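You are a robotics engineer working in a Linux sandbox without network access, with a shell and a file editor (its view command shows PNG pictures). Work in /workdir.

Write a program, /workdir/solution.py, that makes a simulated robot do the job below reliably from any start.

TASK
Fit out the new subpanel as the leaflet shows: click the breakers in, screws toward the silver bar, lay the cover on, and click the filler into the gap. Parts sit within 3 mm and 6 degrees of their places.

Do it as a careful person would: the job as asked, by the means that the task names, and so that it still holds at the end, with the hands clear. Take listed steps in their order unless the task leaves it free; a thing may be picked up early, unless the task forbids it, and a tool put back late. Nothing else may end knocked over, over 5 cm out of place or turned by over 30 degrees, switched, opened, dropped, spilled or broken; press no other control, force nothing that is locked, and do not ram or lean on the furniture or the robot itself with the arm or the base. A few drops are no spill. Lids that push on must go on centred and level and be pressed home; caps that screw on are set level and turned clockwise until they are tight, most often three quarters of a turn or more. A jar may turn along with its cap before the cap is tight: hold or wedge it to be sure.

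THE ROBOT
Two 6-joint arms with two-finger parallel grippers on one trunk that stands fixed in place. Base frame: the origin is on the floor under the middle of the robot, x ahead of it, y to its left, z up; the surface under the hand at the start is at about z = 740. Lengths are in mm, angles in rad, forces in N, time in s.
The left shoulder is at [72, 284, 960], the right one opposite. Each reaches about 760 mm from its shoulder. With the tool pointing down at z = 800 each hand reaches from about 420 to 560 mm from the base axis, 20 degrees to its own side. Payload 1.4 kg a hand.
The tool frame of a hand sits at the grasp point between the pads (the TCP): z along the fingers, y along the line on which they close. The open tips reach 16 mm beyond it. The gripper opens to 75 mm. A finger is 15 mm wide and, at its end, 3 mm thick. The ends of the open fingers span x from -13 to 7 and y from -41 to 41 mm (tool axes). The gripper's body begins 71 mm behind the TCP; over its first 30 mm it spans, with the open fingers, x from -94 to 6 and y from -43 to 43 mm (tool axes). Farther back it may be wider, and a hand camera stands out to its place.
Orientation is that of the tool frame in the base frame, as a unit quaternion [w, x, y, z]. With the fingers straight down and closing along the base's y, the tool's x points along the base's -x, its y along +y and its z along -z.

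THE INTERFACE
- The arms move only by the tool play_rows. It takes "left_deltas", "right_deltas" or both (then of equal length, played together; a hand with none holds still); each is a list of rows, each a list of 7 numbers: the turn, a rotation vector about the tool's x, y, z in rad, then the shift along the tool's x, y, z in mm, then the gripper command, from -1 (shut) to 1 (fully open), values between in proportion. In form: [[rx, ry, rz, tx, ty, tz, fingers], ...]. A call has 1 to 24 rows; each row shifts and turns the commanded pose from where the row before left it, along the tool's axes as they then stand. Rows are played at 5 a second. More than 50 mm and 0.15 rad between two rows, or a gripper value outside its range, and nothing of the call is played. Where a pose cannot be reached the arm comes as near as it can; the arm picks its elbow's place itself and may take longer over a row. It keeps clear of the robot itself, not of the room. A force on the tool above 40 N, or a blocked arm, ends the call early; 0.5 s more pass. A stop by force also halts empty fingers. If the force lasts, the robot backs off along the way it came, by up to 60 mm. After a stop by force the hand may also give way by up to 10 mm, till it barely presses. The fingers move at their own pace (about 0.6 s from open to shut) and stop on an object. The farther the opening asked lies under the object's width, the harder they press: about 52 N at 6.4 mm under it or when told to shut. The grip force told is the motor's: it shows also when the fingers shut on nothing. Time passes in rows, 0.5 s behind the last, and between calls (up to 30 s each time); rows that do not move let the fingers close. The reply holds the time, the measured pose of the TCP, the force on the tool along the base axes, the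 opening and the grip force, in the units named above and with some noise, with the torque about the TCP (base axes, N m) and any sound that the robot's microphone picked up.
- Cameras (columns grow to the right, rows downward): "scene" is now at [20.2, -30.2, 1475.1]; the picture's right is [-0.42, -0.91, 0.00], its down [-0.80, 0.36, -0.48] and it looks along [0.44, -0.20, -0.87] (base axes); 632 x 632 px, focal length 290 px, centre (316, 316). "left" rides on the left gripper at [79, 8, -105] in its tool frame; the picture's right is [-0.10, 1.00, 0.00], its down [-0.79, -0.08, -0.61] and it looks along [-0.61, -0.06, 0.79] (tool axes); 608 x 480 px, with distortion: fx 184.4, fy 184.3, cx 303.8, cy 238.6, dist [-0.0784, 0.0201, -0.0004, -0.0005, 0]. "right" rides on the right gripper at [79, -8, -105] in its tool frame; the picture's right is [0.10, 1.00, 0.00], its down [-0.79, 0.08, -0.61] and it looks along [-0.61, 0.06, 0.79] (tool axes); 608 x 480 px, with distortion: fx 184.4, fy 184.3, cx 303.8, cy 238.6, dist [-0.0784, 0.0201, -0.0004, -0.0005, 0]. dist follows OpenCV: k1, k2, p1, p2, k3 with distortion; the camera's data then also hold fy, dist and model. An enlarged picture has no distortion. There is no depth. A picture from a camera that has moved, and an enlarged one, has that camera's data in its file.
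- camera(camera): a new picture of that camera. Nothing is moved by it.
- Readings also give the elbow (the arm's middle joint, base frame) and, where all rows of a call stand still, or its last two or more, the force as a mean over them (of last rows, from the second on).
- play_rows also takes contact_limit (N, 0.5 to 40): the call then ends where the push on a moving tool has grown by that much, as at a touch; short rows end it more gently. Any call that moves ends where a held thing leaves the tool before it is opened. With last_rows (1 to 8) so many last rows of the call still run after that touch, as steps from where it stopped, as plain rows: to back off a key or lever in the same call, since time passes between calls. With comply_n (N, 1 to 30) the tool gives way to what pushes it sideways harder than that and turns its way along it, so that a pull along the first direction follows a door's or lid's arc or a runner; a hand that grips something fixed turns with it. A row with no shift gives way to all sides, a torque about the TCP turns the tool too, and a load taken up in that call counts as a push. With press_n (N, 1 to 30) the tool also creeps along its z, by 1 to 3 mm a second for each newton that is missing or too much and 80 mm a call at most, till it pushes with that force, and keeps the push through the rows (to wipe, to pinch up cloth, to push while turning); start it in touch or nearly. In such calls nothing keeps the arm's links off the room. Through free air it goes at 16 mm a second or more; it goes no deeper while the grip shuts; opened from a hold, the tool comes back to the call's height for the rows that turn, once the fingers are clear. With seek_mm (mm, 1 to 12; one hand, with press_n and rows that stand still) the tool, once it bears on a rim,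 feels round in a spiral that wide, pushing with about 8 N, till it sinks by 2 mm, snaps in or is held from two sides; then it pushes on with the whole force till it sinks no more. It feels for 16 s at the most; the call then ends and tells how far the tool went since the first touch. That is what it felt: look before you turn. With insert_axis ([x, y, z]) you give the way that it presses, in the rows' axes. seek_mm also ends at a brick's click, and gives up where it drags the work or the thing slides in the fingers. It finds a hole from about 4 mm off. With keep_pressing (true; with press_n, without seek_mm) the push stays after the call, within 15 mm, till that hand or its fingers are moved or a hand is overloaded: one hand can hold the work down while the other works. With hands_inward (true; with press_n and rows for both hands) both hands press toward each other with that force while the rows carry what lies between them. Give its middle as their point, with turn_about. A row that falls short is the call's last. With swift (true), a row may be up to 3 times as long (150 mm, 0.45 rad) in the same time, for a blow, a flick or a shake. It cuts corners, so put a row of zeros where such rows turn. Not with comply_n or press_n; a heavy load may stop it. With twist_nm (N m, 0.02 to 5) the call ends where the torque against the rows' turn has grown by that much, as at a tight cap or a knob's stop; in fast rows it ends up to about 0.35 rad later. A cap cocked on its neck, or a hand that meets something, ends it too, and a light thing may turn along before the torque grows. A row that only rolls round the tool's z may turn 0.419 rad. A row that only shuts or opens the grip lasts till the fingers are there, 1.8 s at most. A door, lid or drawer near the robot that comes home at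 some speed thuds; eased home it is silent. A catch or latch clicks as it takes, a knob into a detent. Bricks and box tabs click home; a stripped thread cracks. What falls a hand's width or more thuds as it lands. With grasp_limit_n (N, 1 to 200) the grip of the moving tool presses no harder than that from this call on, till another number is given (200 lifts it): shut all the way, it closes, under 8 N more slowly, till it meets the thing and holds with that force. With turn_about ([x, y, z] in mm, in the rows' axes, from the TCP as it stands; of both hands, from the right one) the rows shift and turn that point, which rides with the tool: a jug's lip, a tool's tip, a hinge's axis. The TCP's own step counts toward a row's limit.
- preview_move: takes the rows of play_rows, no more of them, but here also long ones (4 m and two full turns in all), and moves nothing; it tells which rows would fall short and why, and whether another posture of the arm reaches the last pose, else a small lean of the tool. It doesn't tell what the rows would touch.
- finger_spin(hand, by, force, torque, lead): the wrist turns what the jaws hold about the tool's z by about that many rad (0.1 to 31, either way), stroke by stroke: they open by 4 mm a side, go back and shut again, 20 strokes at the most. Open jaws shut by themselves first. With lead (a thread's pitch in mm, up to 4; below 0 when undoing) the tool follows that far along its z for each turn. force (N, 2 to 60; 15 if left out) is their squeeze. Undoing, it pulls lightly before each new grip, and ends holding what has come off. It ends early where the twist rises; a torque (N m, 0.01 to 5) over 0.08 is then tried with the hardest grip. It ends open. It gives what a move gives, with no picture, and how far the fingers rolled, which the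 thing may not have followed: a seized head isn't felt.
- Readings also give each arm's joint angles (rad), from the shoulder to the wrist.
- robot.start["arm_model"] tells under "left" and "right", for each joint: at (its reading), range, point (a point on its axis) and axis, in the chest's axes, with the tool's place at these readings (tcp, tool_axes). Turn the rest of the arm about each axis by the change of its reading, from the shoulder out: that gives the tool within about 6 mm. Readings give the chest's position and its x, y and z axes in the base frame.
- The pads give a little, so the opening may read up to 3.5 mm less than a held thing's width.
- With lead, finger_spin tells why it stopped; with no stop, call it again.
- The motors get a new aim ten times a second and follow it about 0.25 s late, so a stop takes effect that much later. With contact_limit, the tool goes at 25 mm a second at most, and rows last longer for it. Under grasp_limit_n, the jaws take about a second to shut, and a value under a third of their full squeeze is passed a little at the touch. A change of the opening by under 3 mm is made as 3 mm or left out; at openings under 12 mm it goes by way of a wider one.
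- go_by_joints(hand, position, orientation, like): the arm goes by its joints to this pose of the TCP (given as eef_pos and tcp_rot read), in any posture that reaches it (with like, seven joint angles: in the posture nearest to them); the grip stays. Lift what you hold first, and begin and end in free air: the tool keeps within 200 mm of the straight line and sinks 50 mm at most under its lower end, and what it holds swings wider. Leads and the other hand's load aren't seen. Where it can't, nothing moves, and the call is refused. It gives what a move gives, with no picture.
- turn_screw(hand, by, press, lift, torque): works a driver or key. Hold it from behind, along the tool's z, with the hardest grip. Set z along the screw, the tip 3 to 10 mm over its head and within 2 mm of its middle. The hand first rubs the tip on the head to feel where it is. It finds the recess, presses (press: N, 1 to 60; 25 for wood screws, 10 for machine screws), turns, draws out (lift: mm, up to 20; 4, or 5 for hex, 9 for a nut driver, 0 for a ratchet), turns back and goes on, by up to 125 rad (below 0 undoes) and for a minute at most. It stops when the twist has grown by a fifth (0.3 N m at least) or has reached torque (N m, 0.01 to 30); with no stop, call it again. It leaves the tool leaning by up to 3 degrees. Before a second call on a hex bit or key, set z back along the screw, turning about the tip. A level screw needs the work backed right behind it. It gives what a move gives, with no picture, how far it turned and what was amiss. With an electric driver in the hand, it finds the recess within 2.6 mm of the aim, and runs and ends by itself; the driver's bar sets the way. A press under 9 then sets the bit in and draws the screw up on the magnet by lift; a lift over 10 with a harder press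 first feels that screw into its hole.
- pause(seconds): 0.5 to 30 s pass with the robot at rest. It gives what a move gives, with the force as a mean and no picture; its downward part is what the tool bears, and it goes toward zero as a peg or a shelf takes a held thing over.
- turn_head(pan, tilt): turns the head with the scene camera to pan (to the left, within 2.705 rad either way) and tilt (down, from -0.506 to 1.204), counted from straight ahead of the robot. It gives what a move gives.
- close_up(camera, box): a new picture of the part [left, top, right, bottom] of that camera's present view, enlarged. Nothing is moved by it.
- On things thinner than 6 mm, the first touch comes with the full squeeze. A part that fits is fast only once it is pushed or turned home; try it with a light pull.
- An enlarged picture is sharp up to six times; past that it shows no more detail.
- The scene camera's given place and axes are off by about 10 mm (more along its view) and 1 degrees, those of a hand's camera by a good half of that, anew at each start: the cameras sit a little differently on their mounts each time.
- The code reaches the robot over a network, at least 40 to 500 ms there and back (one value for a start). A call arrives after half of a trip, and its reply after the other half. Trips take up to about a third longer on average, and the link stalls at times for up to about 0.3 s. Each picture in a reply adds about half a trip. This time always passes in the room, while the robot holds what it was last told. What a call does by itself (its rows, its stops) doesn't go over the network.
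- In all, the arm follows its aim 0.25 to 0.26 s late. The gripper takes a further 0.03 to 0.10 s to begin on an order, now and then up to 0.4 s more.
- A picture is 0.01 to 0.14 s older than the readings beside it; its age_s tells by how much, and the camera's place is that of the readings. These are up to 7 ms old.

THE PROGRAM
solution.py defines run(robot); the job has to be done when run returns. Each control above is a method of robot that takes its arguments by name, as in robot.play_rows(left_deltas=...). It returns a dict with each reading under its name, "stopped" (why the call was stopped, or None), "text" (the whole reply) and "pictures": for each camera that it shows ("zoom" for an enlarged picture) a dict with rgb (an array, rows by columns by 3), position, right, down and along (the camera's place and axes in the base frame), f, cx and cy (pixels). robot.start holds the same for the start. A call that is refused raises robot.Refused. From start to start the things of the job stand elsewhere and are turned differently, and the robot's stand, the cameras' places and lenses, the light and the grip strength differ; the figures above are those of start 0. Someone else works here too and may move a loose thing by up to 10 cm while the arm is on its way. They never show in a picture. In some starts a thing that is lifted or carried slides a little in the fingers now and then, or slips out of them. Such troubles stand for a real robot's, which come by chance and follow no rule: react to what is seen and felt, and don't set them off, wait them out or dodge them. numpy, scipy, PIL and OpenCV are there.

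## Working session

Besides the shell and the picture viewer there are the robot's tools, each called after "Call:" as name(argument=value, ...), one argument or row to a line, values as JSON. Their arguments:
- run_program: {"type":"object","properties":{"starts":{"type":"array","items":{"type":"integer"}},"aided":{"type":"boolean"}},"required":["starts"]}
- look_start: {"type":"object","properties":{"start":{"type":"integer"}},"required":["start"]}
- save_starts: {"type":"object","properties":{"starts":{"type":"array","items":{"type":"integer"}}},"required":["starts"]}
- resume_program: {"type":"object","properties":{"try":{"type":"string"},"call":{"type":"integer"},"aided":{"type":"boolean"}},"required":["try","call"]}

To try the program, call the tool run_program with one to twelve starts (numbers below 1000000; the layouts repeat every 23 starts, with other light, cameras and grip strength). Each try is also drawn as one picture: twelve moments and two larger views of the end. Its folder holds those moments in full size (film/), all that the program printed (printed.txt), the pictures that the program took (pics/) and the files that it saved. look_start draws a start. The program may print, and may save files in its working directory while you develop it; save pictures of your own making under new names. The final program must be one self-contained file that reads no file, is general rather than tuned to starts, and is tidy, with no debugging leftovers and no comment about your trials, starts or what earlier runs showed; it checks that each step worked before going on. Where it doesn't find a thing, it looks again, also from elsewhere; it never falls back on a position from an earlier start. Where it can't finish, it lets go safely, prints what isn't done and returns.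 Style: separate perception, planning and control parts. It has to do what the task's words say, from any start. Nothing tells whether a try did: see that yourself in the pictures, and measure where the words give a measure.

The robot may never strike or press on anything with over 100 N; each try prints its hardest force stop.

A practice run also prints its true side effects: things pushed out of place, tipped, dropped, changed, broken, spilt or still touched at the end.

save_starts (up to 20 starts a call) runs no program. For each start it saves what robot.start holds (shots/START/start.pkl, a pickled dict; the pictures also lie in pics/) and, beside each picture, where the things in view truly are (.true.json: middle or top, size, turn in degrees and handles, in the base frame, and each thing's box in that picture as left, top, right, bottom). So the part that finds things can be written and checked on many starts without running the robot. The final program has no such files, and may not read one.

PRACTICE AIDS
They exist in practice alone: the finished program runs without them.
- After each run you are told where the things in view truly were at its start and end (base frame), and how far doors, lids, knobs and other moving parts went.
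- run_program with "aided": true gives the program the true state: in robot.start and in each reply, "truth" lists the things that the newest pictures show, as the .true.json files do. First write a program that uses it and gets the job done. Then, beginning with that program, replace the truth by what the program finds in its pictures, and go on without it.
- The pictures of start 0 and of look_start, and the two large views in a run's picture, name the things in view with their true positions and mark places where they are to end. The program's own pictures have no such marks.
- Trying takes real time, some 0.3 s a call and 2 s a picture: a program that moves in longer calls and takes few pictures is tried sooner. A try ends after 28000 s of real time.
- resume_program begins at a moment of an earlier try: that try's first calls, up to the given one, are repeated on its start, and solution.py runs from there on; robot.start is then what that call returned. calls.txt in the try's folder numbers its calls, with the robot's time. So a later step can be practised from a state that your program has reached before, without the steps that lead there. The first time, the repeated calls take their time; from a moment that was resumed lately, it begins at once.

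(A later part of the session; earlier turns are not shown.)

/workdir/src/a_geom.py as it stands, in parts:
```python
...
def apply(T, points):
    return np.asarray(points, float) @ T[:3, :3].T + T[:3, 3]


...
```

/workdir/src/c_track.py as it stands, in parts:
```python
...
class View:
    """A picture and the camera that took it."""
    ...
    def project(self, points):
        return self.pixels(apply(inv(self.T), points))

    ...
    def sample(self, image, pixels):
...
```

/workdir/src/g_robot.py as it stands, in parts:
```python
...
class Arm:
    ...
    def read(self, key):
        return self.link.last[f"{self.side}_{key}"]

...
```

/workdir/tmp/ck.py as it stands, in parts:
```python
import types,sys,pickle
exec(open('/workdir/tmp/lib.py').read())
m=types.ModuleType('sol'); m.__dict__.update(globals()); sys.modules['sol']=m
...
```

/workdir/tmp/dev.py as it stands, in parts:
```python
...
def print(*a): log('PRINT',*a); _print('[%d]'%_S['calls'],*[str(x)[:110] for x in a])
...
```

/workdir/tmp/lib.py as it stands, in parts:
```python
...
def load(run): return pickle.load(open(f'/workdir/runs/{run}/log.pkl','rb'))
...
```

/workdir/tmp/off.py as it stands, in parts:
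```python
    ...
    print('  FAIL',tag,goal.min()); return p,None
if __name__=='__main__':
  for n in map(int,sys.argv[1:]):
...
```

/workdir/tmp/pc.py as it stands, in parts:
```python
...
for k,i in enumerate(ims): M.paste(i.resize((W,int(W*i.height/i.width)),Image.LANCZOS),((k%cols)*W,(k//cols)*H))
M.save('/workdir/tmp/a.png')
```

```bash
cd /workdir && cat src/d_parts.py src/k_survey.py
```

```text
# ======================================================================================
# The parts of the job, each in its own frame (z up from its base)
# ======================================================================================

TABLE = 740.0
PITCH, HALF_FIN = 25.4, 0.5
SLOT_FLOOR, SLOT_LINE = 17.0, 15.0
LEAFLET = {1.5: "double", 3: "twenty", 4: "fifteen", 5: "ground fault", 6: "twenty",
           8: "fifteen", 9: "fifteen", 10: "twenty"}
GAP_SLOT = 7
UPRIGHT, ON_SIDE, ON_END, UPSIDE_DOWN, ON_HANDLE = np.eye(3), rot_y(90), rot_x(90), rot_x(180), rot_y(129)
FILLER_RESTS = (UPRIGHT, ON_SIDE, UPSIDE_DOWN, ON_HANDLE)


def sym(half):
    return (-half, half)


def slot_x(number):
    return (number - 5.5) * PITCH


def resting(shape, R, spot=(0, 0)):
    """The pose in which a shape, turned by R, rests on the table with its middle over a spot."""
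    middle, lowest = R @ shape.middle, (shape.corners @ R.T)[:, 2].min()
    return pose(R, [spot[0] - middle[0], spot[1] - middle[1], TABLE - lowest])


def levelled(shape, T):
    """The pose flat on the table that T is close to, or None."""
    up = np.round(T[2, :3])
    if np.abs(up).sum() != 1:
        return None
    level = resting(shape, T[:3, :3] @ rot(np.cross(up, T[2, :3])), apply(T, shape.middle))
    return level if gap(T, level)[1] < 4 and abs((apply(T, shape.middle) - apply(level, shape.middle))[2]) < 12 else None


def tipped(shape, ups):
    """For each way that may be up in a shape's frame, the way that is up once it has rolled to rest on the table."""
    corners = shape.corners - np.average([b.middle for b in shape.blocks], 0, [b.half.prod() for b in shape.blocks])
    for _ in range(120):
        lowest = corners[(ups @ corners.T).argmin(1)]
        ups = unit(ups + 0.02 * unit(lowest - ups * np.sum(ups * lowest, 1, keepdims=True)))
    return ups


def panel_shape():
    """x runs from slot 1 to slot 10, y from the silver bar to the copper bar."""
    X, Y, H, wall = 152.9, 100.3, 69.0, 1.5
    blocks = [Block(sym(X), (-Y, wall - Y), (0, H)), Block(sym(X), (Y - wall, Y), (0, H)),
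              Block((-X, wall - X), sym(Y), (0, H)), Block((X - wall, X), sym(Y), (0, H)),
              Block(sym(X), sym(Y), (0, 2), trust=0),
              Block(sym(132), (-28, 56), (2, SLOT_FLOOR), trust=0),
              Block(sym(131), (-30, -25.9), (2, 27), trust=0), Block(sym(131), (55.8, 60), (2, 27), trust=0),
              Block(sym(100.2), (-76.1, -64.1), (2, 15.2), trust=0.7)]
    blocks += [Block((x - 10.9, x + 10.9), (62.3, 85.9), (2, 27.2), trust=0.7) for x in (-40, 40)]
    marks = patch(sym(125.2), (32.8, 51.1), SLOT_FLOOR + 0.1, tint=(3, 1, 0))
    for number in range(1, 11):
        x = slot_x(number)
        marks += patch((x - 10.8, x + 10.8), (-14.1, 16), SLOT_FLOOR + 0.1, tint=(1, 1, 1))
        blocks.append(Block((x - HALF_FIN, x + HALF_FIN), (34.7, 49.2), (SLOT_FLOOR, 28.8), trust=0.6))
    return Shape(blocks, marks, 5.0)


def breaker_shape(half):
    """x across the poles, y from the screw end to the notched end."""
    blocks = [Block(sym(half), sym(38), (0, 52), bevel=(0.2, 1.2, 0.2)),
              Block(sym(half), sym(21), (52, 64), bevel=(0.4, 1.2, 0.2)),
              Block(sym(half - 6), (-7.4, 1.4), (64, 75), bevel=0.4)]
    marks = []
    for x in ([0] if half < 20 else sym(PITCH / 2)):
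        marks += patch((x - 4.5, x + 4.5), -38.05, (29, 39), side=-1)
    return Shape(blocks, marks, 3.0)


def cover_shape():
    """Laid out like the panel beneath it."""
    X, near, far, wall, plate, top = 131.4, -8.9, 39.4, 1.5, 9.5, 21.3
    blocks = [Block(sym(157), (-105, near + wall), (0, plate)), Block(sym(157), (far - wall, 105), (0, plate)),
              Block((-157, wall - X), sym(105), (0, plate)), Block((X - wall, 157), sym(105), (0, plate)),
              Block(sym(X), (near, near + wall), (plate, top)), Block(sym(X), (far - wall, far), (plate, top)),
              Block((-X, wall - X), (near, far), (plate, top)), Block((X - wall, X), (near, far), (plate, top))]
    return Shape(blocks, patch(sym(86), (-89, -27), plate + 0.1, tint=(1, 0.6, -1.5), trust=1.5), 5.0)


def filler_shape():
    return Shape([Block(sym(12.4), sym(20.9), (0, 10), bevel=(1, 1, 0), trust=0.6), Block(sym(12.4), sym(25), (10, 11.7)),
                  Block(sym(6), sym(12.8), (11.7, 19.7), bevel=0.3, trust=0.5)], spacing=2.0)


def leaflet_shape():
    """The sheet lies in the plane z = 0, with its stand behind it."""
    return Shape([Block(sym(212), (0, 300), (-100, 0), trust=0)], patch(sym(212), (0, 300), 0.1, tint=(1, 1, 1)), 6.0)


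def finger_outline(opening):
    """The fingers' outline as the hand's own camera sees it, in the tool frame."""
    line = np.array([(-45.6, 2.13, -34.76), (-16.27, 0.15, -2.26), (-5.81, -0.08, 8.32), (-1.94, -0.08, 11.88),
                     (7.59, 0.04, 12.31), (7.96, 2.83, 13.19), (8.03, 7.83, -14.9), (8.3, 14.47, -31.33),
                     (7.74, 20.87, -45.55)]) + [0, opening / 2, 0]
    facing = np.array([0.6, 0, -0.8])
    marks = [(a * flip, b * flip, facing, 1.0, np.zeros(3))
             for flip in ([1, 1, 1], [1, -1, 1]) for a, b in zip(line, line[1:])]
    return Shape([Block(sym(1), sym(1), (500, 501), trust=0)], marks, 1.5)
# ======================================================================================
# Perception: searching the table
# ======================================================================================

def plan_view(tiles):
    """Enlarged pictures joined into one that looks straight down, a pixel to a millimetre of table."""
    eye, width, height = tiles[0].T[:3, 3], 1700, 950
    picture = {"f": eye[2] - TABLE, "cx": 700 - eye[1], "cy": 1100 - eye[0], "position": eye,
               "right": -EY, "down": -EX, "along": -EZ, "rgb": np.zeros((height, width, 3), np.uint8)}
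    plan = View(picture)
    total, weight = np.zeros((height, width, 3), np.float32), np.full((height, width), 1e-6, np.float32)
    for tile in tiles:
        corners = np.float32(tile.centre + cells((-100, 100), (-100, 100)))
        warp = cv2.getPerspectiveTransform(corners, np.float32(plan.project(tile.on_plane(corners, TABLE))))
        ramp = lambda n: np.minimum(np.arange(n), np.arange(n)[::-1]).astype(np.float32) ** 2
        feather = cv2.warpPerspective(np.minimum.outer(ramp(tile.height), ramp(tile.width)), warp, (width, height))
        total += feather[..., None] * cv2.warpPerspective(tile.rgb, warp, (width, height), flags=cv2.INTER_CUBIC)
        weight += feather
    return View({**picture, "rgb": (total / weight[..., None]).astype(np.uint8)})


def distinct(points, distance):
    """Indices of the points that lie apart from all earlier ones."""
    kept = []
    for k, point in enumerate(points):
        if all(np.linalg.norm((point - points[j])[:2]) > distance for j in kept):
            kept.append(k)
    return kept


def cells(xs, ys):
    return list(itertools.product(xs, ys))


class Survey:
    """One search of a plan view. What is accounted for is erased, so that the rest stands out."""

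    NEAREST, POOR, GOOD = 200, 0.48, 0.62

    def __init__(self, eyes, sensor, picture, plan, small_cells, span):
        self.eyes, self.sensor, self.picture, self.view = eyes, sensor, picture, plan
        self.coarse, self.fine = EdgeMaps(plan, 5), EdgeMaps(plan, 3)
        self.small_cells, self.span = small_cells, span

    @classmethod
    def of_table(cls, eyes, head, arms):
        plan = plan_view(head.tiles())
        head.aim(plan)
        survey = cls(eyes, head, plan, plan, cells((280, 490, 700), range(-800, 600, 200)), 120)
        for arm in arms:
            survey.erase(padded(apply(arm.pose(), hand_spheres(OPEN)[:, :3]), 45))
        return survey

    @classmethod
    def of_spot(cls, eyes, arm, point):
        picture, steps = eyes.shoot(arm, point[None], 190), np.array([-100, 0, 100])
        survey = cls(eyes, arm, picture, plan_view([picture]), cells(point[0] + steps, point[1] + steps), 60)
        for side in np.split(apply(picture.tool, hand_spheres(arm.read("finger_gap"))[:2 * len(FINGER), :3]), 2):
            survey.erase(padded(side, 8))
        for thing in eyes.things:
            if thing.anchor is not None:
                survey.erase(padded(thing.corners, 2))
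        return survey

    def erase(self, points):
        self.coarse.erase(points)
        self.fine.erase(points)

    def screens(self):
        return self.eyes.screens(self.sensor, self.picture, None)

    def confirm(self, thing):
        """Whether a thing is where it is believed to be."""
        if self.eyes.look(self.sensor, thing, self.picture) is None:
            return False
        self.erase(padded(thing.corners, 0 if isinstance(thing, Breaker) else 3))
        return True

    def sweep(self, maps, shape, rest, headings, centres, span):
        """Likely poses of a shape round some spots of the table, best first."""
        found = []
        for x, y in centres:
            poses = [shifted(spun(rest, shape.middle, h), [x, y, 0]) for h in headings]
            found += maps.best_shifts(shape, poses, span, None, EZ)[:5]
        poses = [T for _, T in sorted(found, key=lambda f: -f[0])]
        return [poses[k] for k in distinct([apply(T, shape.middle) for T in poses], 30)]

    def polish(self, shape, poses, span):
        """The best fit on the table near any of some poses."""
        solids = self.screens()
        fits = [fit_shape(self.view, shape, T, freedom((8, 8, 1.5), (0.5, 0.5, 5)), (7, 4, 3), solids)
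                for _, T in self.fine.best_shifts(shape, poses, span, solids, EZ)[:2]]
        if not fits:
            return 0.0, poses[0]
        fit = max(fits, key=lambda f: f.score)
        turn = twist_between(poses[0], fit.T, np.zeros(3))
        level = spun(poses[0], shape.middle, heading(rot(turn[3:])[:, 0]))
        return fit.quality, shifted(level, (apply(fit.T, shape.middle) - apply(level, shape.middle)) * [1, 1, 0])

    def find_large(self, thing):
        rest = pose(None, TABLE * EZ)
        poses = self.sweep(self.coarse, thing.shape, rest, range(0, 360, 6), cells((400, 680), range(-800, 600, 300)), 180)
        turns = [a + b for a in (0, -4, -2, 2, 4) for b in (0, 180)]
        fits = [self.polish(thing.shape, [spun(T, thing.shape.middle, a) for a in turns], 25) for T in poses[:4]]
        inner = thing.shape.middle + 0.6 * (thing.shape.corners - thing.shape.middle)
        fits = [(score, T) for score, T in fits if all(self.eyes.is_free(point) for point in apply(T, inner))]
        if fits:
            self.adopt(thing, max(fits, key=lambda f: f[0])[1])

    def find_leaflet(self, thing):
        rest = pose(rot_z(-90) @ rot_x(64), TABLE * EZ)
        poses = self.sweep(self.coarse, thing.shape, rest, range(-18, 19, 3), cells([750], range(-800, 600, 300)), 180)
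        fits = [self.polish(thing.shape, [spun(T, thing.shape.middle, a) for a in (0, -2, 2)], 25) for T in poses[:4]]
        score, T = max(fits, key=lambda f: f[0])
        if score > 0.35:
            thing.put(T, 20, 3)
            self.erase(thing.corners)

    def adopt(self, thing, T):
        thing.put(T, 20, 5)
        thing.forget()
        if not self.confirm(thing):
            thing.lose()

    def small_fits(self, shapes, rests, limit):
        """For likely spots one after the other, the best score, shape and pose."""
        lists = [self.sweep(self.fine, shapes[0], resting(shapes[0], R), range(0, 360, 15), self.small_cells, self.span)
                 for R in rests[:2]]
        spots = [apply(T, shapes[0].middle) for rank in itertools.zip_longest(*lists) for T in rank if T is not None]
        spots = [spot for spot in spots if spot[0] > self.NEAREST]
        for k in distinct(spots, 25)[:limit]:
            guesses = []
            for shape, R in itertools.product(shapes, rests):
                poses = [spun(resting(shape, R, spots[k]), shape.middle, h) for h in range(0, 360, 12)]
                guesses += [(score, shape, T) for score, T in self.fine.best_shifts(shape, poses, 36, None, EZ)[:1]]
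            best = sorted(guesses, key=lambda g: -g[0])[:3]
            fits = [(*self.polish(shape, [spun(T @ end, shape.middle, a) for a in (0, -5, 5)], 9), shape)
                    for score, shape, T in best if score > 0.2 for end in (np.eye(4), HALF_TURN)]
            fits = [(score, T, shape) for score, T, shape in fits if self.eyes.is_free(apply(T, shape.middle))]
            if fits:
                yield max(fits, key=lambda f: f[0])

    def find_breakers(self, breakers):
        """Find as many breakers as are missing and tell their kinds apart. Gives those in doubt."""
        shapes, found = sorted({b.shape for b in breakers}, key=lambda s: s.blocks[0].half[0]), []
        solids, doubtful = self.screens(), []
        for score, T, shape in self.small_fits(shapes, (ON_SIDE, UPRIGHT, ON_END), 70):
            twin, twin_score = best_twin(self.view, shape, T, solids)
            if twin_score > score + 0.02:
                score, T = max((score, T), self.polish(shape, [T @ twin], 6), key=lambda f: f[0])
            if score > self.POOR:
                found = sorted(found + [(score, T, shape)], key=lambda f: -f[0])
                found = [found[k] for k in distinct([apply(T, s.middle) for _, T, s in found], 35)][:len(breakers)]
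            if score > self.GOOD:
                middle = apply(T, shape.middle)
                self.erase(middle + 0.9 * (apply(T, shape.corners) - middle))
            if sum(f[0] > self.GOOD for f in found) == len(breakers):
                break
        costs = [colour_misfits(self.view, shape, T, solids)[b.kind] + 9 * (shape is not b.shape)
                 for _, T, shape in found for b in breakers]
        for i, k in zip(*linear_sum_assignment(np.reshape(costs, (len(found), len(breakers))))):
            score, T, shape = found[i]
            self.adopt(breakers[k], resting(breakers[k].shape, T[:3, :3], apply(T, shape.middle)))
            if score < self.GOOD:
                doubtful.append(breakers[k])
        return doubtful

    def find_filler(self, filler):
        solids, best = self.screens(), (self.POOR, None)
        for score, T, shape in self.small_fits([filler.shape], FILLER_RESTS, 60):
            body, ground = body_tones(self.view, shape, T, solids)
            if np.mean(body - ground) < -0.3 and score > best[0]:
                best = (score, T)
            if best[0] > self.GOOD + 0.05:
                break
        if best[1] is None:
            return []
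        self.adopt(filler, best[1])
        return [filler] if best[0] < self.GOOD or best[1][2, 2] < 0.9 else []

    def find_small(self, things):
        """Find some breakers and the filler. Gives those that were found but are in doubt."""
        breakers = [t for t in things if isinstance(t, Breaker)]
        doubtful = self.find_breakers(breakers) if breakers else []
        for thing in things:
            if thing.kind == "filler":
                doubtful += self.find_filler(thing)
        return [t for t in doubtful if t.anchor is not None]
```

```bash
cd /workdir && cat src/m_site.py src/o_job.py
```

```text
# ======================================================================================
# Planning: the things on the table, and what to do with them next
# ======================================================================================

SHELF = Block((-200, 160), sym(420), (0, 900))
WALL = Block((950, 1100), sym(1500), (0, 2000))
COVER_SEAT = pose(None, [0, 0, 60.0])
FILLER_SEAT = pose(None, [slot_x(GAP_SLOT), SLOT_LINE + 0.25, 71.3])


def breaker_seat(slot):
    return pose(None, [slot_x(slot), SLOT_LINE, SLOT_FLOOR - 0.8])


class Site:
    """The things of the job. A part that is in its seat becomes a piece of the panel."""

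    def __init__(self, belief, arms):
        self.arms = arms
        self.leaflet, self.panel = Thing(belief, "leaflet", leaflet_shape()), Thing(belief, "panel", panel_shape())
        self.cover, self.filler = Thing(belief, "cover", cover_shape()), Filler(belief, "filler", filler_shape())
        single, double = breaker_shape(12.6), breaker_shape(25.2)
        breakers = [Breaker(belief, kind, double if kind == "double" else single) for kind in LEAFLET.values()]
        self.things = [self.leaflet, self.panel, self.cover, self.filler, *breakers]
        self.seated, self.routers, self.all_holds, self.spots = [], {}, {}, None
        self.top_grip = 0.5

    def placed(self):
        return [t for t in self.things if t.anchor is not None]

    def loose(self, kind):
        return [t for t in self.things if t.kind == kind]

    def loose_breakers(self):
        return [t for t in self.things if isinstance(t, Breaker)]

    def sort_breakers(self):
        """Deal the kinds out anew among the loose breakers, by all that has been seen of them."""
        breakers = self.loose_breakers()
        costs = np.reshape([b.misfits[other.kind] + 1e3 * (b.shape is not other.shape) - 0.1 * (b is other)
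                            for b in breakers for other in breakers], (len(breakers),) * 2)
        for breaker, kind in zip(breakers, [breakers[k].kind for k in linear_sum_assignment(costs)[1]]):
            breaker.kind = kind

    def attach(self, part, seat):
        self.things.remove(part)
        self.seated.append((part, seat))
        self.panel.shape = self.panel.shape.joined(part.shape, seat)

    def taken(self, seat):
        return any(np.allclose(seat, other) for _, other in self.seated)

    def filled(self):
        return [slot for slot in LEAFLET if self.taken(breaker_seat(slot))]

    def obstacles(self, *but, more=()):
        blocks = [b.moved(T) for t, T in ((t, t.T) for t in self.placed() if t not in but) for b in t.shape.blocks]
        return Obstacles([*blocks, *more, SHELF, WALL])

    def obstacles_beside(self, part):
        """The obstacles to picking a part up. What a fallen one lies on cannot reach up into it, so it gets leeway."""
        blocks = [b.moved(t.T) for t in self.placed() if t is not part for b in t.shape.blocks]
        leeway = pose(None, -EZ * part.astray * (25.0 if part is self.cover else 2.5))
        return Obstacles([*(b.moved(leeway) for b in blocks), SHELF, WALL])

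    def obstacles_round(self, seat):
        """The obstacles without the part in a seat."""
        blocks = [b.moved(self.panel.T) for b in self.panel.shape.blocks if not np.allclose(b.frame, seat)]
        return self.obstacles(self.panel, more=blocks)

    def room_to_lie(self, part):
        """A measure of the room that a part has at a stack of poses. The panel's fins go into a breaker."""
        blocks = [b.moved(self.panel.T) for b in self.panel.shape.blocks if b.half[0] > HALF_FIN + 0.1]
        obstacles, body = self.obstacles(self.panel, more=blocks), filled(part.shape, 20)
        return lambda poses: obstacles.room(poses, body)

    def mark_spots(self):
        """Spots for setting things down: in easy reach, and between things that stand on the table."""
        y = np.concatenate([t.corners[:, 1] for t in self.placed()])
        grid = np.array(list(itertools.product(range(270, 586, 45), np.arange(y.min() + 60, y.max() - 80, 45))))
        reach = np.min([np.linalg.norm(grid - arm.kin.base[:2], axis=1) for arm in self.arms], 0)
        self.spots = grid[reach < 540]

    def router(self, part):
        if part.shape not in self.routers:
            rests = [UPRIGHT, ON_SIDE, ON_SIDE.T] if isinstance(part, Breaker) else [UPRIGHT]
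            grasps = {"cover": cover_grasps, "filler": filler_grasps}.get(part.kind, breaker_grasps)(part.shape)
            self.routers[part.shape] = Router(self.arms, part.shape, grasps, rests, self.spots)
        return self.routers[part.shape]

    def odd_hold(self, part):
        """For a part that lies in an odd way: the cost, arm and grasp of the best hold to lift it and tip it flat."""
        if part.shape not in self.all_holds:
            grasps = (odd_breaker_grasps if isinstance(part, Breaker) else odd_filler_grasps)(part.shape)
            self.all_holds[part.shape] = Holds(self.arms, self.router(part).grasps + grasps)
        holds, obstacles = self.all_holds[part.shape], self.obstacles(part)
        costs = holds.costs_at(part.T, self.obstacles_beside(part))
        options = [(3 * cost + self.leaning_place(arm, part, grasp, inv(grasp.T), obstacles, 2)[0], arm, grasp)
                   for cost, (arm, grasp) in zip(costs, holds.holds) if np.isfinite(cost)]
        return min(options, key=lambda option: option[0], default=(np.inf, None, None))

    def leaning_place(self, arm, part, grasp, hold, obstacles, spots=15):
        """The cost and the pose on the table from which a held part best tips into a usual way of lying."""
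        room = obstacles.clearance(np.insert(self.spots, 2, TABLE + 30, 1)[:, None], 0.0, cap=120, table=False)
        away = np.abs(np.linalg.norm(self.spots - arm.kin.base[:2], axis=1) - 400)
        best, edge = (np.inf, None), brink(self.spots, self.spots)
        ups = (POSTURES @ hold[:3, :3])[:, 2]
        rests = tipped(part.shape, ups)
        usual = np.maximum(rests[:, 2], np.abs(rests[:, 0]) if isinstance(part, Breaker) else -1)
        angles = np.arccos(np.minimum([usual, np.sum(ups * rests, 1)], 1))
        tipping = 3 * angles[0] + 2.5 * angles[1] + 4 * POSTURES[:, 2, 1] ** 2
        for k in np.argsort(0.3 * away + 100 * edge - room)[:spots]:
            turns = rot_z(heading(self.spots[k] - arm.kin.base[:2])) @ POSTURES @ hold[:3, :3]
            places = np.array([resting(part.shape, R, self.spots[k]) for R in turns])
            tools = places @ inv(hold)
            costs = tipping + strain(arm, tools) + crowding(arm, obstacles, tools, grasp)
            best = min(best, (costs.min() + shortfall(room[k], 55, 110) + edge[k], places[costs.argmin()]), key=lambda b: b[0])
        return best

    def lies_oddly(self, part):
        usual = part.T[2, 2] > 0.9 or isinstance(part, Breaker) and abs(part.T[2, 0]) > 0.9
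        return part is not self.cover and (part.astray or not usual)

    def seats(self):
        """The seats that are still free, each with a part for it."""
        seats = [(kind, breaker_seat(slot)) for slot, kind in LEAFLET.items()] + [("cover", COVER_SEAT), ("filler", FILLER_SEAT)]
        return [(self.loose(kind)[0], seat) for kind, seat in seats if not self.taken(seat)]

    def handy_panel_pose(self):
        """Where the panel should stand so that every seat is in easy reach."""
        steps = np.array([(x, y, 0) for x in range(0, -161, -20) for y in (0, -30, 30)])
        places = shifted(np.tile(self.panel.T, (len(steps), 1, 1)), steps)
        worst = np.zeros(len(places))
        for part, seat in self.seats():
            costs = [strain(arm, places @ seat @ grasp.T, 80) + grasp.penalty + 2 * (1 + grasp.T[2, 2])
                     for arm, grasp in self.router(part).holds if grasp.T[2, 2] < -0.8]
            worst = np.maximum(worst, np.minimum(np.min(costs, 0), 5))
        distance = np.linalg.norm(steps, axis=1)
        return places[np.argmin(worst + 0.004 * distance + 0.3 * (distance > 0))]

    def slot_order(self):
        """The slots from one end of the row to the other, whichever way leaves the hands more room."""
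        def cost(order):
            total, before = 0.0, []
            for slot in order:
                part, T = self.loose(LEAFLET[slot])[0], self.panel.T @ breaker_seat(slot)
                obstacles = self.obstacles(*self.loose_breakers(), more=before)
                total += min(self.router(part).costs_at(T, obstacles, 80).min(), 9)
                before = before + [b.moved(T) for b in part.shape.blocks]
            return total
        return min(sorted(LEAFLET), sorted(LEAFLET, reverse=True), key=cost)

    def in_the_way(self, goal):
        """The lane that the panel sweeps on its way to a goal, and the loose things in it."""
        X, Y = np.abs(self.panel.shape.corners).max(0)[:2] + 12
        lane = [Block(sym(X), sym(Y), (0, 60), frame=blend(self.panel.T, goal, t)) for t in (0.25, 0.5, 0.75, 1)]
        things = [t for t in self.placed() if t not in (self.panel, self.leaflet)]
        body = filled(self.panel.shape, 10)
        way = np.array([blend(self.panel.T, goal, t) for t in np.linspace(0, 1, 9)])
        rooms = [Obstacles([b.moved(t.T) for b in t.shape.blocks]).room(way, body, table=False) for t in things]
        return lane, [t for t, room in zip(things, rooms) if room.min() < min(room[0] - 1, 14)]

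    def push_for(self, thing, wish):
        """The plan of the best push for a thing, or None."""
        blocks, length = thing.shape.blocks, {"panel": 130, "cover": 90, "filler": 30}.get(thing.kind, 50)
        if thing is self.panel:
            blocks = blocks[:4]
        faces = faces_of(thing, blocks, 16 if thing is self.panel else 14, thing not in (self.panel, self.cover))
        return plan_push(self.arms, thing, faces, self.obstacles(thing), wish, length, self.top_grip)

    def toward_hands(self, part):
        """A wish for a thing to lie nearer to an arm and in the open; of the cover, one end of its window first."""
        radius, obstacles = np.linalg.norm(np.ptp(part.corners, axis=0)[:2]) / 2.8, self.obstacles(part)
        base = min((a.kin.base[:2] for a in self.arms), key=lambda b: np.linalg.norm(part.middle[:2] - b))
        ends = np.array([[x, SLOT_LINE, 0, 1] for x in sym(130)]).T
        low, high = self.spots.min(0), self.spots.max(0)

        def wish(poses):
            middles = (poses @ np.r_[part.shape.middle, 1])[:, :2]
            reach = np.linalg.norm(middles - base, axis=1)
            room = obstacles.room(poses, np.array([[*part.shape.middle, radius]]), cap=70, table=False)
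            outside = np.linalg.norm(middles - np.clip(middles, low, high + [300, 0]), axis=1)
            cost = np.abs(reach - np.clip(reach, 330, 430)) + 0.5 * (70 - room) + outside
            if part is self.cover:
                cost += 2 * np.maximum(np.linalg.norm((poses @ ends)[:, :2] - base[:, None], axis=1).min(1) - 540, 0)
            return cost
        return wish

    def toward_pose(self, goal):
        def wish(poses):
            turn = np.linalg.norm(poses[:, :3, 0] - goal[:3, 0], axis=1)
            return np.linalg.norm(poses[:, :3, 3] - goal[:3, 3], axis=1) + 120 * turn
        return wish
# ======================================================================================
# The job
# ======================================================================================

class Job:
    TRIES_PER_STEP, SETBACKS_IN_ALL = 7, 36
    SEARCH_POINTS = cells((650, 370), (-150, 150, -450, 450))

    def __init__(self, robot):
        self.link, belief = Link(robot), Belief()
        self.head, self.arms = Head(self.link, belief), [Arm(self.link, belief, side) for side in ("left", "right")]
        self.site = Site(belief, self.arms)
        self.eyes = Eyes(belief, self.site.things)
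        self.hands = Hands(self.link, self.site, self.eyes)
        self.stale, self.setbacks, self.tries = True, 0, 0
        self.record, self.panel_judged, self.slots = None, None, None

    def missing(self):
        held = [arm.load for arm in self.arms]
        return [t for t in self.site.things if t.anchor is None and t not in held]

    def fallen(self):
        return [t for t in self.site.placed() if t.astray]

    def viewer(self, point):
        """Bring the handiest hand's camera to bear on a point. Gives its arm, or None if neither can see it."""
        for arm in sorted(self.arms, key=lambda a: (a.load is not None, np.linalg.norm(point - a.kin.base))):
            if self.hands.lookout(arm, point) is not None:
                if arm.load is not None:
                    self.put_away(arm)
                self.hands.view(arm, point)
                return arm
        return None

    def search(self, survey):
        """Find the small things that are missing, and check doubtful finds from close by."""
        missing = self.missing()
        doubtful = survey.find_small(missing)
        for thing in doubtful if self.tries < 2 else [t for t in missing if t.anchor is not None]:
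            arm = self.viewer(thing.middle)
            if arm is None or self.eyes.look(arm, thing, least=0.53) is None:
                thing.lose()

    def look_near(self, point):
        """Search round a point of the table with a hand's camera."""
        point = np.r_[point[:2], TABLE]
        arm = self.viewer(point)
        if arm is not None:
            self.search(Survey.of_spot(self.eyes, arm, point))

    def look_for_fallen(self, thing, plan):
        """Search for a thing that does not lie flat on the table, where a plan view differs from the one on record."""
        site = self.site
        change = Change(self.record, Record(plan, site.placed()), site.panel)
        seats = [site.panel.T @ seat @ end for part, seat in site.seats() if part.shape is thing.shape
                 for end in (np.eye(4), HALF_TURN)]
        for spot in change.spots(thing.lost_near, thing.shape.size):
            self.park_hands()
            picture = self.head.close_up(padded(spot[None], thing.shape.size))
            solids = self.eyes.screens(self.head, picture, thing)
            finds = Hunt(picture, change, spot, thing, solids, site.room_to_lie(thing)).finds(seats)
            if finds:
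                thing.put(finds[0][1], astray=True)
                arm = self.viewer(thing.middle)
                if arm is not None:
                    self.eyes.look(arm, site.panel)
                    view = self.eyes.choose(arm, thing, finds)
                    if view and self.eyes.look(self.head, thing, picture) and self.eyes.look(arm, thing, view):
                        return
                thing.lose()

    def park_hands(self):
        for arm in self.arms:
            self.hands.park(arm, (80, 80, 100)[self.tries % 3])

    def look_round(self):
        """Take the hands out of the way and find out where everything is."""
        site = self.site
        lost = lambda: [t for t in self.missing() if t.lost_near is not None]
        self.park_hands()
        survey = Survey.of_table(self.eyes, self.head, self.arms)
        for thing in site.placed():
            thing.loosen(4, 3)
            hidden = thing is site.panel and site.cover in lost() + self.fallen()
            if not survey.confirm(thing) and not hidden:
                thing.lose(thing.middle)
        if site.leaflet in self.missing():
            survey.find_leaflet(site.leaflet)
        for thing in (site.panel, site.cover):
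            if thing in self.missing():
                survey.find_large(thing)
        if site.cover in lost() and site.panel.anchor is not None and self.record:
            self.look_for_fallen(site.cover, survey.view)
        if not {site.leaflet, site.panel, site.cover} & {*self.missing()}:
            self.search(survey)
            for thing in lost() if self.record else ():
                self.look_for_fallen(thing, survey.view)
            for point in [t.lost_near for t in lost()] + self.SEARCH_POINTS:
                if self.missing():
                    self.look_near(point)
        if lost() or {site.leaflet, site.panel, site.cover} & {*self.missing()}:
            raise Setback("not found: " + ", ".join(t.kind for t in self.missing()))
        if not self.fallen():
            self.record = Record(survey.view, site.placed())
        self.stale = False

    def attempt(self, step, *arguments):
        """Do a step, with a new look at the table after each setback. Gives whether it was done."""
        for self.tries in range(self.TRIES_PER_STEP):
            if self.setbacks >= self.SETBACKS_IN_ALL:
                break
            try:
                if self.stale:
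                    self.look_round()
                step(*arguments)
                return True
            except Setback as setback:
                print("Setback:", setback)
                self.stale, self.setbacks = True, self.setbacks + 1
        return False

    def prepare(self):
        for arm in self.arms:
            self.hands.calibrate(arm)
        self.site.mark_spots()

    def shove(self, thing, wish):
        """Slide a thing one stroke, if any helps; and note how well it follows a finger that only presses on its top."""
        plan, start = self.site.push_for(thing, wish), thing.middle
        if plan is None:
            return False
        arm, face, tools, expected = plan
        if self.hands.push(thing, arm, face.drags, tools, expected) and face.on_top:
            share = np.linalg.norm(thing.middle - start) / np.linalg.norm(apply(expected, thing.shape.middle) - start)
            self.site.top_grip = np.clip(share ** 2, 0.05, 0.5)
        return True

    def put_away(self, arm, keep_free=()):
        """Set the load down at the handiest free place: flat if the hold allows, else so that it tips flat."""
        site, part = self.site, arm.load
        router, obstacles = site.router(part), site.obstacles(more=keep_free)
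        steps = router.route(router.holding(arm), np.zeros(len(router.holds)), obstacles, 1)[1]
        if steps:
            return self.hands.set_down(arm, steps[0][1])
        place = None if part is site.cover else site.leaning_place(arm, part, arm.grasp, arm.hold, obstacles)[1]
        if place is None:
            raise Setback(f"no place to set the {part.kind} down")
        self.hands.let_down(arm, place)
        self.look_near(part.lost_near)
        if part.anchor is None:
            self.look_round()

    def take_up(self, parts, goal, keep_free=(), set_downs=0):
        """Pick up the handiest of some like parts, or else slide one to where it is handier."""
        site, router, plans = self.site, self.site.router(parts[0]), []
        parts = [p for p in parts if p.anchor is not None]
        if not parts:
            raise Setback("the next part is not to be seen")
        for part in parts:
            start = router.costs_at(part.T, site.obstacles_beside(part))
            cost, steps = router.route(start, goal, site.obstacles(part, more=keep_free), set_downs)
            if steps:
                plans.append((cost, *router.holds[steps[0][0]], part))
            elif site.lies_oddly(part):
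                plans.append((*site.odd_hold(part), part))
        cost, arm, grasp, part = min(plans, key=lambda plan: plan[0], default=(np.inf, None, None, None))
        if np.isfinite(cost):
            return self.hands.pick(arm, part, grasp)
        wishes = {p: site.toward_hands(p) for p in parts if not p.astray}
        if not any(self.shove(p, wishes[p]) for p in sorted(wishes, key=lambda p: wishes[p](p.T[None])[0])):
            for part in set(parts) - set(wishes):
                part.lose(part.middle)
            raise Setback(f"cannot get a good hold of the {parts[0].kind}")

    def fetch(self, kind, seat):
        """Get a part of some kind into a hold that suits a seat, and fallen ones out of the way. Gives the arm."""
        site = self.site
        for _ in range(30):
            self.make_panel_handy()
            if not self.fallen() and not self.record.shows(site.panel):
                self.look_round()
            site.sort_breakers()
            parts, target, arm = site.loose(kind), site.panel.T @ seat, self.hands.holder()
            router, fallen = site.router(parts[0]), self.fallen()
            goal = router.costs_at(target, site.obstacles(*fallen), 80 if isinstance(parts[0], Breaker) else 55)
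            if arm is None:
                if fallen and fallen[0] not in parts:
                    self.take_up(fallen[:1], np.zeros(len(site.router(fallen[0]).holds)), set_downs=1)
                else:
                    self.take_up(fallen[:1] or parts, goal)
                continue
            steps = []
            if arm.load in parts and not fallen:
                direct = workable(arm, site.obstacles(), target @ inv(arm.hold), arm.grasp.width + 6)
                steps = router.route(router.holding(arm), goal, site.obstacles(), 0 if direct else 1)[1]
            if not steps:
                self.put_away(arm)
            elif steps[0][1] is None:
                return arm
            else:
                self.hands.set_down(arm, steps[0][1])
        raise Setback(f"cannot get a good hold of the {kind}")

    def make_panel_handy(self):
        """Slide the panel to where its seats are in easy reach, unless it still stands as it was left."""
        site = self.site
        if self.panel_judged is not None and np.all(np.less(gap(self.panel_judged, site.panel.T), (25, 8))):
            return
        goal = site.handy_panel_pose()
        for _ in range(20):
            if gap(goal, site.panel.T)[0] < 18:
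                break
            lane, things = site.in_the_way(goal)
            arm = self.hands.holder()
            if arm is not None:
                self.put_away(arm, lane)
            elif things:
                self.take_up(things[:1], np.zeros(len(site.router(things[0]).holds)), lane, 1)
            elif not self.shove(site.panel, site.toward_pose(goal)):
                break
        self.panel_judged = site.panel.T

    def press_again(self, part, seat):
        router = self.site.router(part)
        costs = router.costs_at(self.site.panel.T @ seat, self.site.obstacles_round(seat))
        if np.isfinite(costs).any():
            self.hands.press_again(*router.holds[costs.argmin()], seat)

    def fit(self, kind, seat, stages, clicks=True):
        if not self.site.taken(seat):
            self.hands.install(self.fetch(kind, seat), seat, stages, clicks)

    def fit_breaker(self, slot):
        away = sum(np.sign(slot - other) for other in self.site.filled() if abs(other - slot) < 1.6)
        stages = [(4 * away, 85), (4 * away, 42), (2.5 * away, 16), (1.2 * away, 0)]
        self.fit(LEAFLET[slot], breaker_seat(slot), stages)

    def secure(self):
        """If fewer clicks hold than there should be, press the parts again, the latest first."""
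        clicked = [(part, seat) for part, seat in self.site.seated if part is not self.site.cover]
        for part, seat in reversed(clicked):
            if self.link.clicks < len(clicked) and (part is self.site.filler or self.site.cover in self.site.things):
                self.press_again(part, seat)
        self.link.clicks = len(clicked)

    def lay_cover(self):
        self.fit("cover", COVER_SEAT, [(0, 56), (0, 37), (0, 18), (0, 0)], clicks=False)

    def fit_filler(self):
        self.fit("filler", FILLER_SEAT, [(0, 52), (0, 24), (0, 13), (0, 0)])

    def clear_hands(self):
        arm = self.hands.holder()
        if arm is not None:
            self.put_away(arm)
        for arm in self.arms:
            self.hands.park(arm)

    def assemble(self):
        site = self.site
        if self.slots is None:
            if not self.attempt(self.prepare):
                return
            self.attempt(self.make_panel_handy)
            self.slots = site.slot_order()
        for slot in 2 * self.slots:
            if slot not in site.filled() and self.attempt(self.fit_breaker, slot):
                self.attempt(self.secure)
        if len(site.filled()) == len(LEAFLET) and self.attempt(self.lay_cover) and self.attempt(self.fit_filler):
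            self.attempt(self.secure)

    def run(self):
        self.assemble()
        self.stale, self.setbacks = False, 0
        self.attempt(self.clear_hands)
        left = [t.kind for t in self.site.things if t not in (self.site.leaflet, self.site.panel)]
        print("Not done, still to go in: " + ", ".join(left) if left else "The subpanel is fitted out.")


def run(robot):
    Job(robot).run()
```

```bash
cd /workdir && cat src/a_geom.py | head -112 && cat src/e2_colour.py && sed -n 1,70p src/c_track.py
```

```text
import itertools

import cv2
import numpy as np
from scipy.optimize import linear_sum_assignment
from scipy.spatial.transform import Rotation

# ======================================================================================
# Geometry
# ======================================================================================

EX, EY, EZ = np.eye(3)


def unit(v):
    v = np.asarray(v, float)
    return v / np.maximum(np.linalg.norm(v, axis=-1, keepdims=True), 1e-12)


def rot(vector):
    return Rotation.from_rotvec(vector).as_matrix()


def rotvec(matrix):
    return Rotation.from_matrix(matrix).as_rotvec()


def rot_x(degrees):
    return rot(np.radians(degrees) * EX)


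def rot_y(degrees):
    return rot(np.radians(degrees) * EY)


def rot_z(degrees):
    return rot(np.radians(degrees) * EZ)


def pose(R=None, p=None):
    T = np.eye(4)
    if R is not None:
        T[:3, :3] = R
    if p is not None:
        T[:3, 3] = p
    return T


HALF_TURN = pose(rot_z(180))
DOWN = rot_y(180)


def inv(T):
    return pose(T[:3, :3].T, -T[:3, :3].T @ T[:3, 3])


def apply(T, points):
    return np.asarray(points, float) @ T[:3, :3].T + T[:3, 3]


def shifted(T, step):
    """A pose, or a stack of them, moved without turning."""
    moved = np.array(T, float)
    moved[..., :3, 3] += step
    return moved


def raised(T, height):
    return shifted(T, height * EZ)


def gap(A, B):
    """Distance (mm) and angle (degrees) between two poses."""
    return (np.linalg.norm(A[:3, 3] - B[:3, 3]),
            np.degrees(np.linalg.norm(rotvec(A[:3, :3].T @ B[:3, :3]))))


def blend(A, B, t):
    turn = rotvec(A[:3, :3].T @ B[:3, :3])
    return pose(A[:3, :3] @ rot(turn * t), A[:3, 3] + t * (B[:3, 3] - A[:3, 3]))


def wrap(angle):
    return (angle + np.pi) % (2 * np.pi) - np.pi


def nudged(T, twist, pivot):
    """T shifted by twist[:3] and turned by twist[3:] about the pivot, both in the outer frame."""
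    R = rot(twist[3:])
    return pose(R, pivot + twist[:3] - R @ pivot) @ T


def spun(T, pivot, degrees):
    """T turned about the vertical through a point given in its own frame."""
    return nudged(T, np.r_[0, 0, 0, 0, 0, np.radians(degrees)], apply(T, pivot))


def heading(v):
    return np.degrees(np.arctan2(v[1], v[0]))


def twist_between(A, B, pivot):
    """The twist about the pivot that takes pose A to pose B."""
    R = B[:3, :3] @ A[:3, :3].T
    return np.concatenate([B[:3, 3] - pivot - R @ (A[:3, 3] - pivot), rotvec(R)])


def transport(lever):
    """The matrix that restates a twist about a point that lies one lever further."""
    M = np.eye(6)
    M[:3, 3:] = np.cross(np.eye(3), lever).T
    return M
# ======================================================================================
# Perception: colours
# ======================================================================================

# Redness and greenness of the toggle against the body, and the body's brightness against the table.
COLOURS = {"twenty": (0.9, -0.3, -0.1), "fifteen": (-0.6, 0.0, -0.7),
           "ground fault": (0.0, 0.0, 0.4), "double": (-0.1, 0.45, -0.75)}


def body_tones(view, shape, T, solids):
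    """The tone of a part's first block, and that of the table round it."""
    pixels = face_pixels(view, shape, T, shape.blocks[0].skin(4, 2), solids)
    radius = 0.7 * shape.size
    ring = np.array([rot_z(a) @ [radius, 0, 0] for a in range(0, 360, 12)]) + [*apply(T, shape.middle)[:2], TABLE]
    ground = np.median(view.sample(view.tone, view.project(ring)), 0)
    return (np.median(view.sample(view.tone, pixels), 0) if len(pixels) else ground), ground


def read_toggle(view, shape, T, solids):
    """The toggle's tone, and how much (-1 to 1) its place speaks for T against T reversed."""
    poses, toggle = [T, T @ HALF_TURN], shape.blocks[2]
    shared, own = [], []
    for mine, other in (poses, poses[::-1]):
        pixels = face_pixels(view, shape, mine, toggle.skin(1.2, 0.8), solids)
        outline = cv2.convexHull(view.project(apply(other, toggle.corners())).astype(np.float32))
        both = np.array([cv2.pointPolygonTest(outline, p.tolist(), False) > 0 for p in pixels], bool)
        if min(both.sum(), (~both).sum()) < 3:
            return None, 0.0
        tones = view.sample(view.tone, pixels)
        shared.append(tones[both])
        own.append(tones[~both])
    tone = np.median(np.concatenate(shared), 0)
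    as_is, reverse = (np.linalg.norm((t - tone) @ (np.eye(3) - 0.25), axis=1).mean() for t in own)
    return tone, (reverse - as_is) / (reverse + as_is + 0.15)


def colour_misfits(view, shape, T, solids):
    """How badly a breaker's colours suit each kind."""
    body, ground = body_tones(view, shape, T, solids)
    toggle = read_toggle(view, shape, T, solids)[0]
    red, green, blue = np.full(3, np.nan) if toggle is None else toggle - body
    seen = np.array([red - blue, green - (red + blue) / 2, np.mean(body - ground)])
    return {kind: np.nansum(np.log1p(((seen - expected) / [0.3, 0.2, 0.25]) ** 2)) for kind, expected in COLOURS.items()}
# ======================================================================================
# Perception: pictures, shapes and the fitting of a shape's edges to a picture
# ======================================================================================

EDGE_WORTH = 0.15


class View:
    """A picture and the camera that took it."""

    def __init__(self, picture, T=None):
        self.rgb = picture["rgb"]
        self.height, self.width = self.rgb.shape[:2]
        self.f = np.array([picture["f"], picture.get("fy", picture["f"])], float)
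        self.centre = np.array([picture["cx"], picture["cy"]], float) - 0.5
        self.dist = np.array(picture.get("dist", np.zeros(5)), float)
        u, _, vt = np.linalg.svd(np.stack([picture[k] for k in ("right", "down", "along")], 1))
        self.told = pose(u @ vt, picture["position"])
        self.T = self.told if T is None else T
        self.tone = blurred(np.log(self.rgb.astype(np.float32) + 24), 0.7)

    def pixels(self, local):
        """Pixels of points given in the camera's own frame."""
        xy = local[..., :2] / np.maximum(local[..., 2:], 1e-3)
        if self.dist.any():
            k1, k2, p1, p2, _ = self.dist
            x, y = xy[..., 0], xy[..., 1]
            r2 = x * x + y * y
            scale = 1 + k1 * r2 + k2 * r2 * r2
            xy = np.stack([x * scale + 2 * p1 * x * y + p2 * (r2 + 2 * x * x),
                           y * scale + p1 * (r2 + 2 * y * y) + 2 * p2 * x * y], -1)
        return xy * self.f + self.centre

    def project(self, points):
        return self.pixels(apply(inv(self.T), points))

    def inside(self, pixels, margin=2):
        return ((pixels >= margin) & (pixels <= np.array([self.width, self.height]) - 1 - margin)).all(-1)

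    def on_plane(self, pixels, height):
        """Where the rays through undistorted pixels meet a level plane."""
        xy = (np.asarray(pixels, float) - self.centre) / self.f
        rays = np.concatenate([xy, np.ones_like(xy[..., :1])], -1) @ self.T[:3, :3].T
        return self.T[:3, 3] + rays * (height - self.T[2, 3]) / rays[..., 2:]

    def sample(self, image, pixels):
        flat = np.asarray(pixels, np.float32).reshape(-1, 2)
        rows = -(-len(flat) // 1024)
        grid = np.resize(flat, (max(rows, 1), 1024, 2))
        values = cv2.remap(image, grid, None, cv2.INTER_LINEAR, borderMode=cv2.BORDER_REPLICATE)
        values = values.reshape(grid.shape[0] * 1024, -1)[:len(flat)]
        return values.reshape(np.shape(pixels)[:-1] + image.shape[2:])


class Block:
    """A box with edges bevelled along x, y, z. Trust weighs its edges in a fit; at 0 it only hides."""

    def __init__(self, x, y, z, bevel=0.0, trust=1.0, frame=None):
        self.low, self.high = np.array([x, y, z], float).T
        self.bevel, self.trust = np.broadcast_to(bevel, 3), trust
        self.frame = np.eye(4) if frame is None else frame
        self.middle = apply(self.frame, (self.low + self.high) / 2)
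        self.half = (self.high - self.low) / 2
        self.axes = self.frame[:3, :3]

    def moved(self, T):
        return Block(*np.stack([self.low, self.high], 1), self.bevel, self.trust, T @ self.frame)

    def depth(self, points):
        """Signed distance of points from the box."""
```

```bash
cd /workdir && cat tmp/lib.py && cat > tmp/leaf1.py <<'E'
exec(open('tmp/lib.py').read())
import pickle
def mk(d):
    T=d['told']
    v=View(dict(rgb=d['rgb'],f=d['f'][0],fy=d['f'][1],cx=d['centre'][0]+.5,cy=d['centre'][1]+.5,position=T[:3,3],right=T[:3,0],down=T[:3,1],along=T[:3,2]),d['T'])
    return v
S=[0,1,2,26,4,5,6,7,31,9,10,11]
if __name__=='__main__':
    ims=[]
    for s in S:
        d=pickle.load(open(f'runs/052_start{s}/leaf.pkl','rb'))
        v=mk(d['cell']); T=d['T']
        xs=np.arange(50,222,.5); ys=np.arange(160,-10,-.5)
        X,Y=np.meshgrid(xs,ys)
        P=apply(T,np.stack([X,Y,0*X],-1))
        im=v.sample(v.rgb,v.project(P)).copy()
        cv2.putText(im,str(s),(3,20),0,.7,(255,0,255),2)
        ims.append(im)
        print(s,v.rgb.shape,v.f,np.round(T[:3,3]), np.round(np.linalg.norm(v.project(apply(T,[[140,70,0]]))-v.project(apply(T,[[141,70,0]]))),2))
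    cv2.imwrite('tmp/a.png',np.vstack([np.hstack(ims[i:i+4]) for i in range(0,12,4)])[...,::-1])
E
python tmp/leaf1.py
```

```text
for _f in ('a_geom','b_kin','c_track','d_parts','e_hand','e2_colour','f_belief','h_eyes','k_survey','k2_hunt','i_plan','j_route','l_push','m_site','g_robot','n_skills','o_job'): exec(open(f'/workdir/src/{_f}.py').read())
import pickle,json,time,sys,glob
from PIL import Image
np.set_printoptions(precision=2,suppress=True,linewidth=200)
def quat_R(q): return Rotation.from_quat([q[1],q[2],q[3],q[0]]).as_matrix()
def load(run): return pickle.load(open(f'/workdir/runs/{run}/log.pkl','rb'))
def tile(ims,out,cols=3,scale=1):
    H=max(i.shape[0] for i in ims);W=max(i.shape[1] for i in ims);rows=(len(ims)+cols-1)//cols
    M=np.zeros((H*rows,W*min(cols,len(ims)),3),np.uint8)
    for k,i in enumerate(ims): M[(k//cols)*H:(k//cols)*H+i.shape[0],(k%cols)*W:(k%cols)*W+i.shape[1]]=i
    if scale!=1: M=cv2.resize(M,None,fx=scale,fy=scale,interpolation=cv2.INTER_AREA)
    Image.fromarray(M).save(out)
def gam(im,g=.6): return (255*(im/255.)**g).astype(np.uint8)
def draw(view,shape,T,im=None,col=(0,255,0),solids=None,scale=1,g=.7):
    if im is None: im=cv2.resize(gam(view.rgb,g),None,fx=scale,fy=scale,interpolation=cv2.INTER_CUBIC)
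    e=Edges(view,shape,T,3,solids)
    for p in e.pixels: cv2.circle(im,tuple(np.round(((p+.5)*scale-.5)*16).astype(int)),10,col,-1,cv2.LINE_AA,4)
    return im
def truth_pose(t): return pose(rot_z(t['yaw']),[t['centre'][0],t['centre'][1],740])
def calibrate(view,mount,opening):
    v=view; v.T=mount; sh=finger_outline(opening); em=EdgeMaps(v,3)
    c=em.best_shifts(sh,[pose(None,mount[:3,2]*d) for d in range(-15,16,3)],70)
    f=max((fit_shape(v,sh,T,freedom(5,.5),(8,4,3),pivot=mount[:3,3],prior=np.eye(4)) for s,T in c[:3]),key=lambda f:f.score)
    return inv(f.T)@mount,f.score
0 (632, 632, 3) [1741.2 1741.2] [ 719. -317.  740.] 1.74
1 (632, 632, 3) [1536.9 1536.9] [771. -93. 740.] 1.46
2 (632, 632, 3) [1669.6 1669.6] [ 691. -282.  740.] 1.56
26 (632, 632, 3) [1536.1 1536.1] [ 747. -131.  740.] 1.5
4 (632, 632, 3) [1938.6 1938.6] [ 727. -146.  740.] 1.9
5 (632, 632, 3) [1750.3 1750.3] [ 754. -307.  740.] 1.74
6 (632, 632, 3) [1413.7 1413.7] [ 754. -175.  740.] 1.43
7 (632, 632, 3) [1786.2 1786.2] [ 752. -146.  740.] 1.74
31 (632, 632, 3) [1909.1 1909.1] [ 719. -343.  740.] 1.84
9 (632, 632, 3) [1874.3 1874.3] [795. -63. 740.] 1.82
10 (632, 632, 3) [1921.4 1921.4] [ 730. -295.  740.] 1.83
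11 (632, 632, 3) [1457. 1457.] [ 740. -227.  740.] 1.39
```

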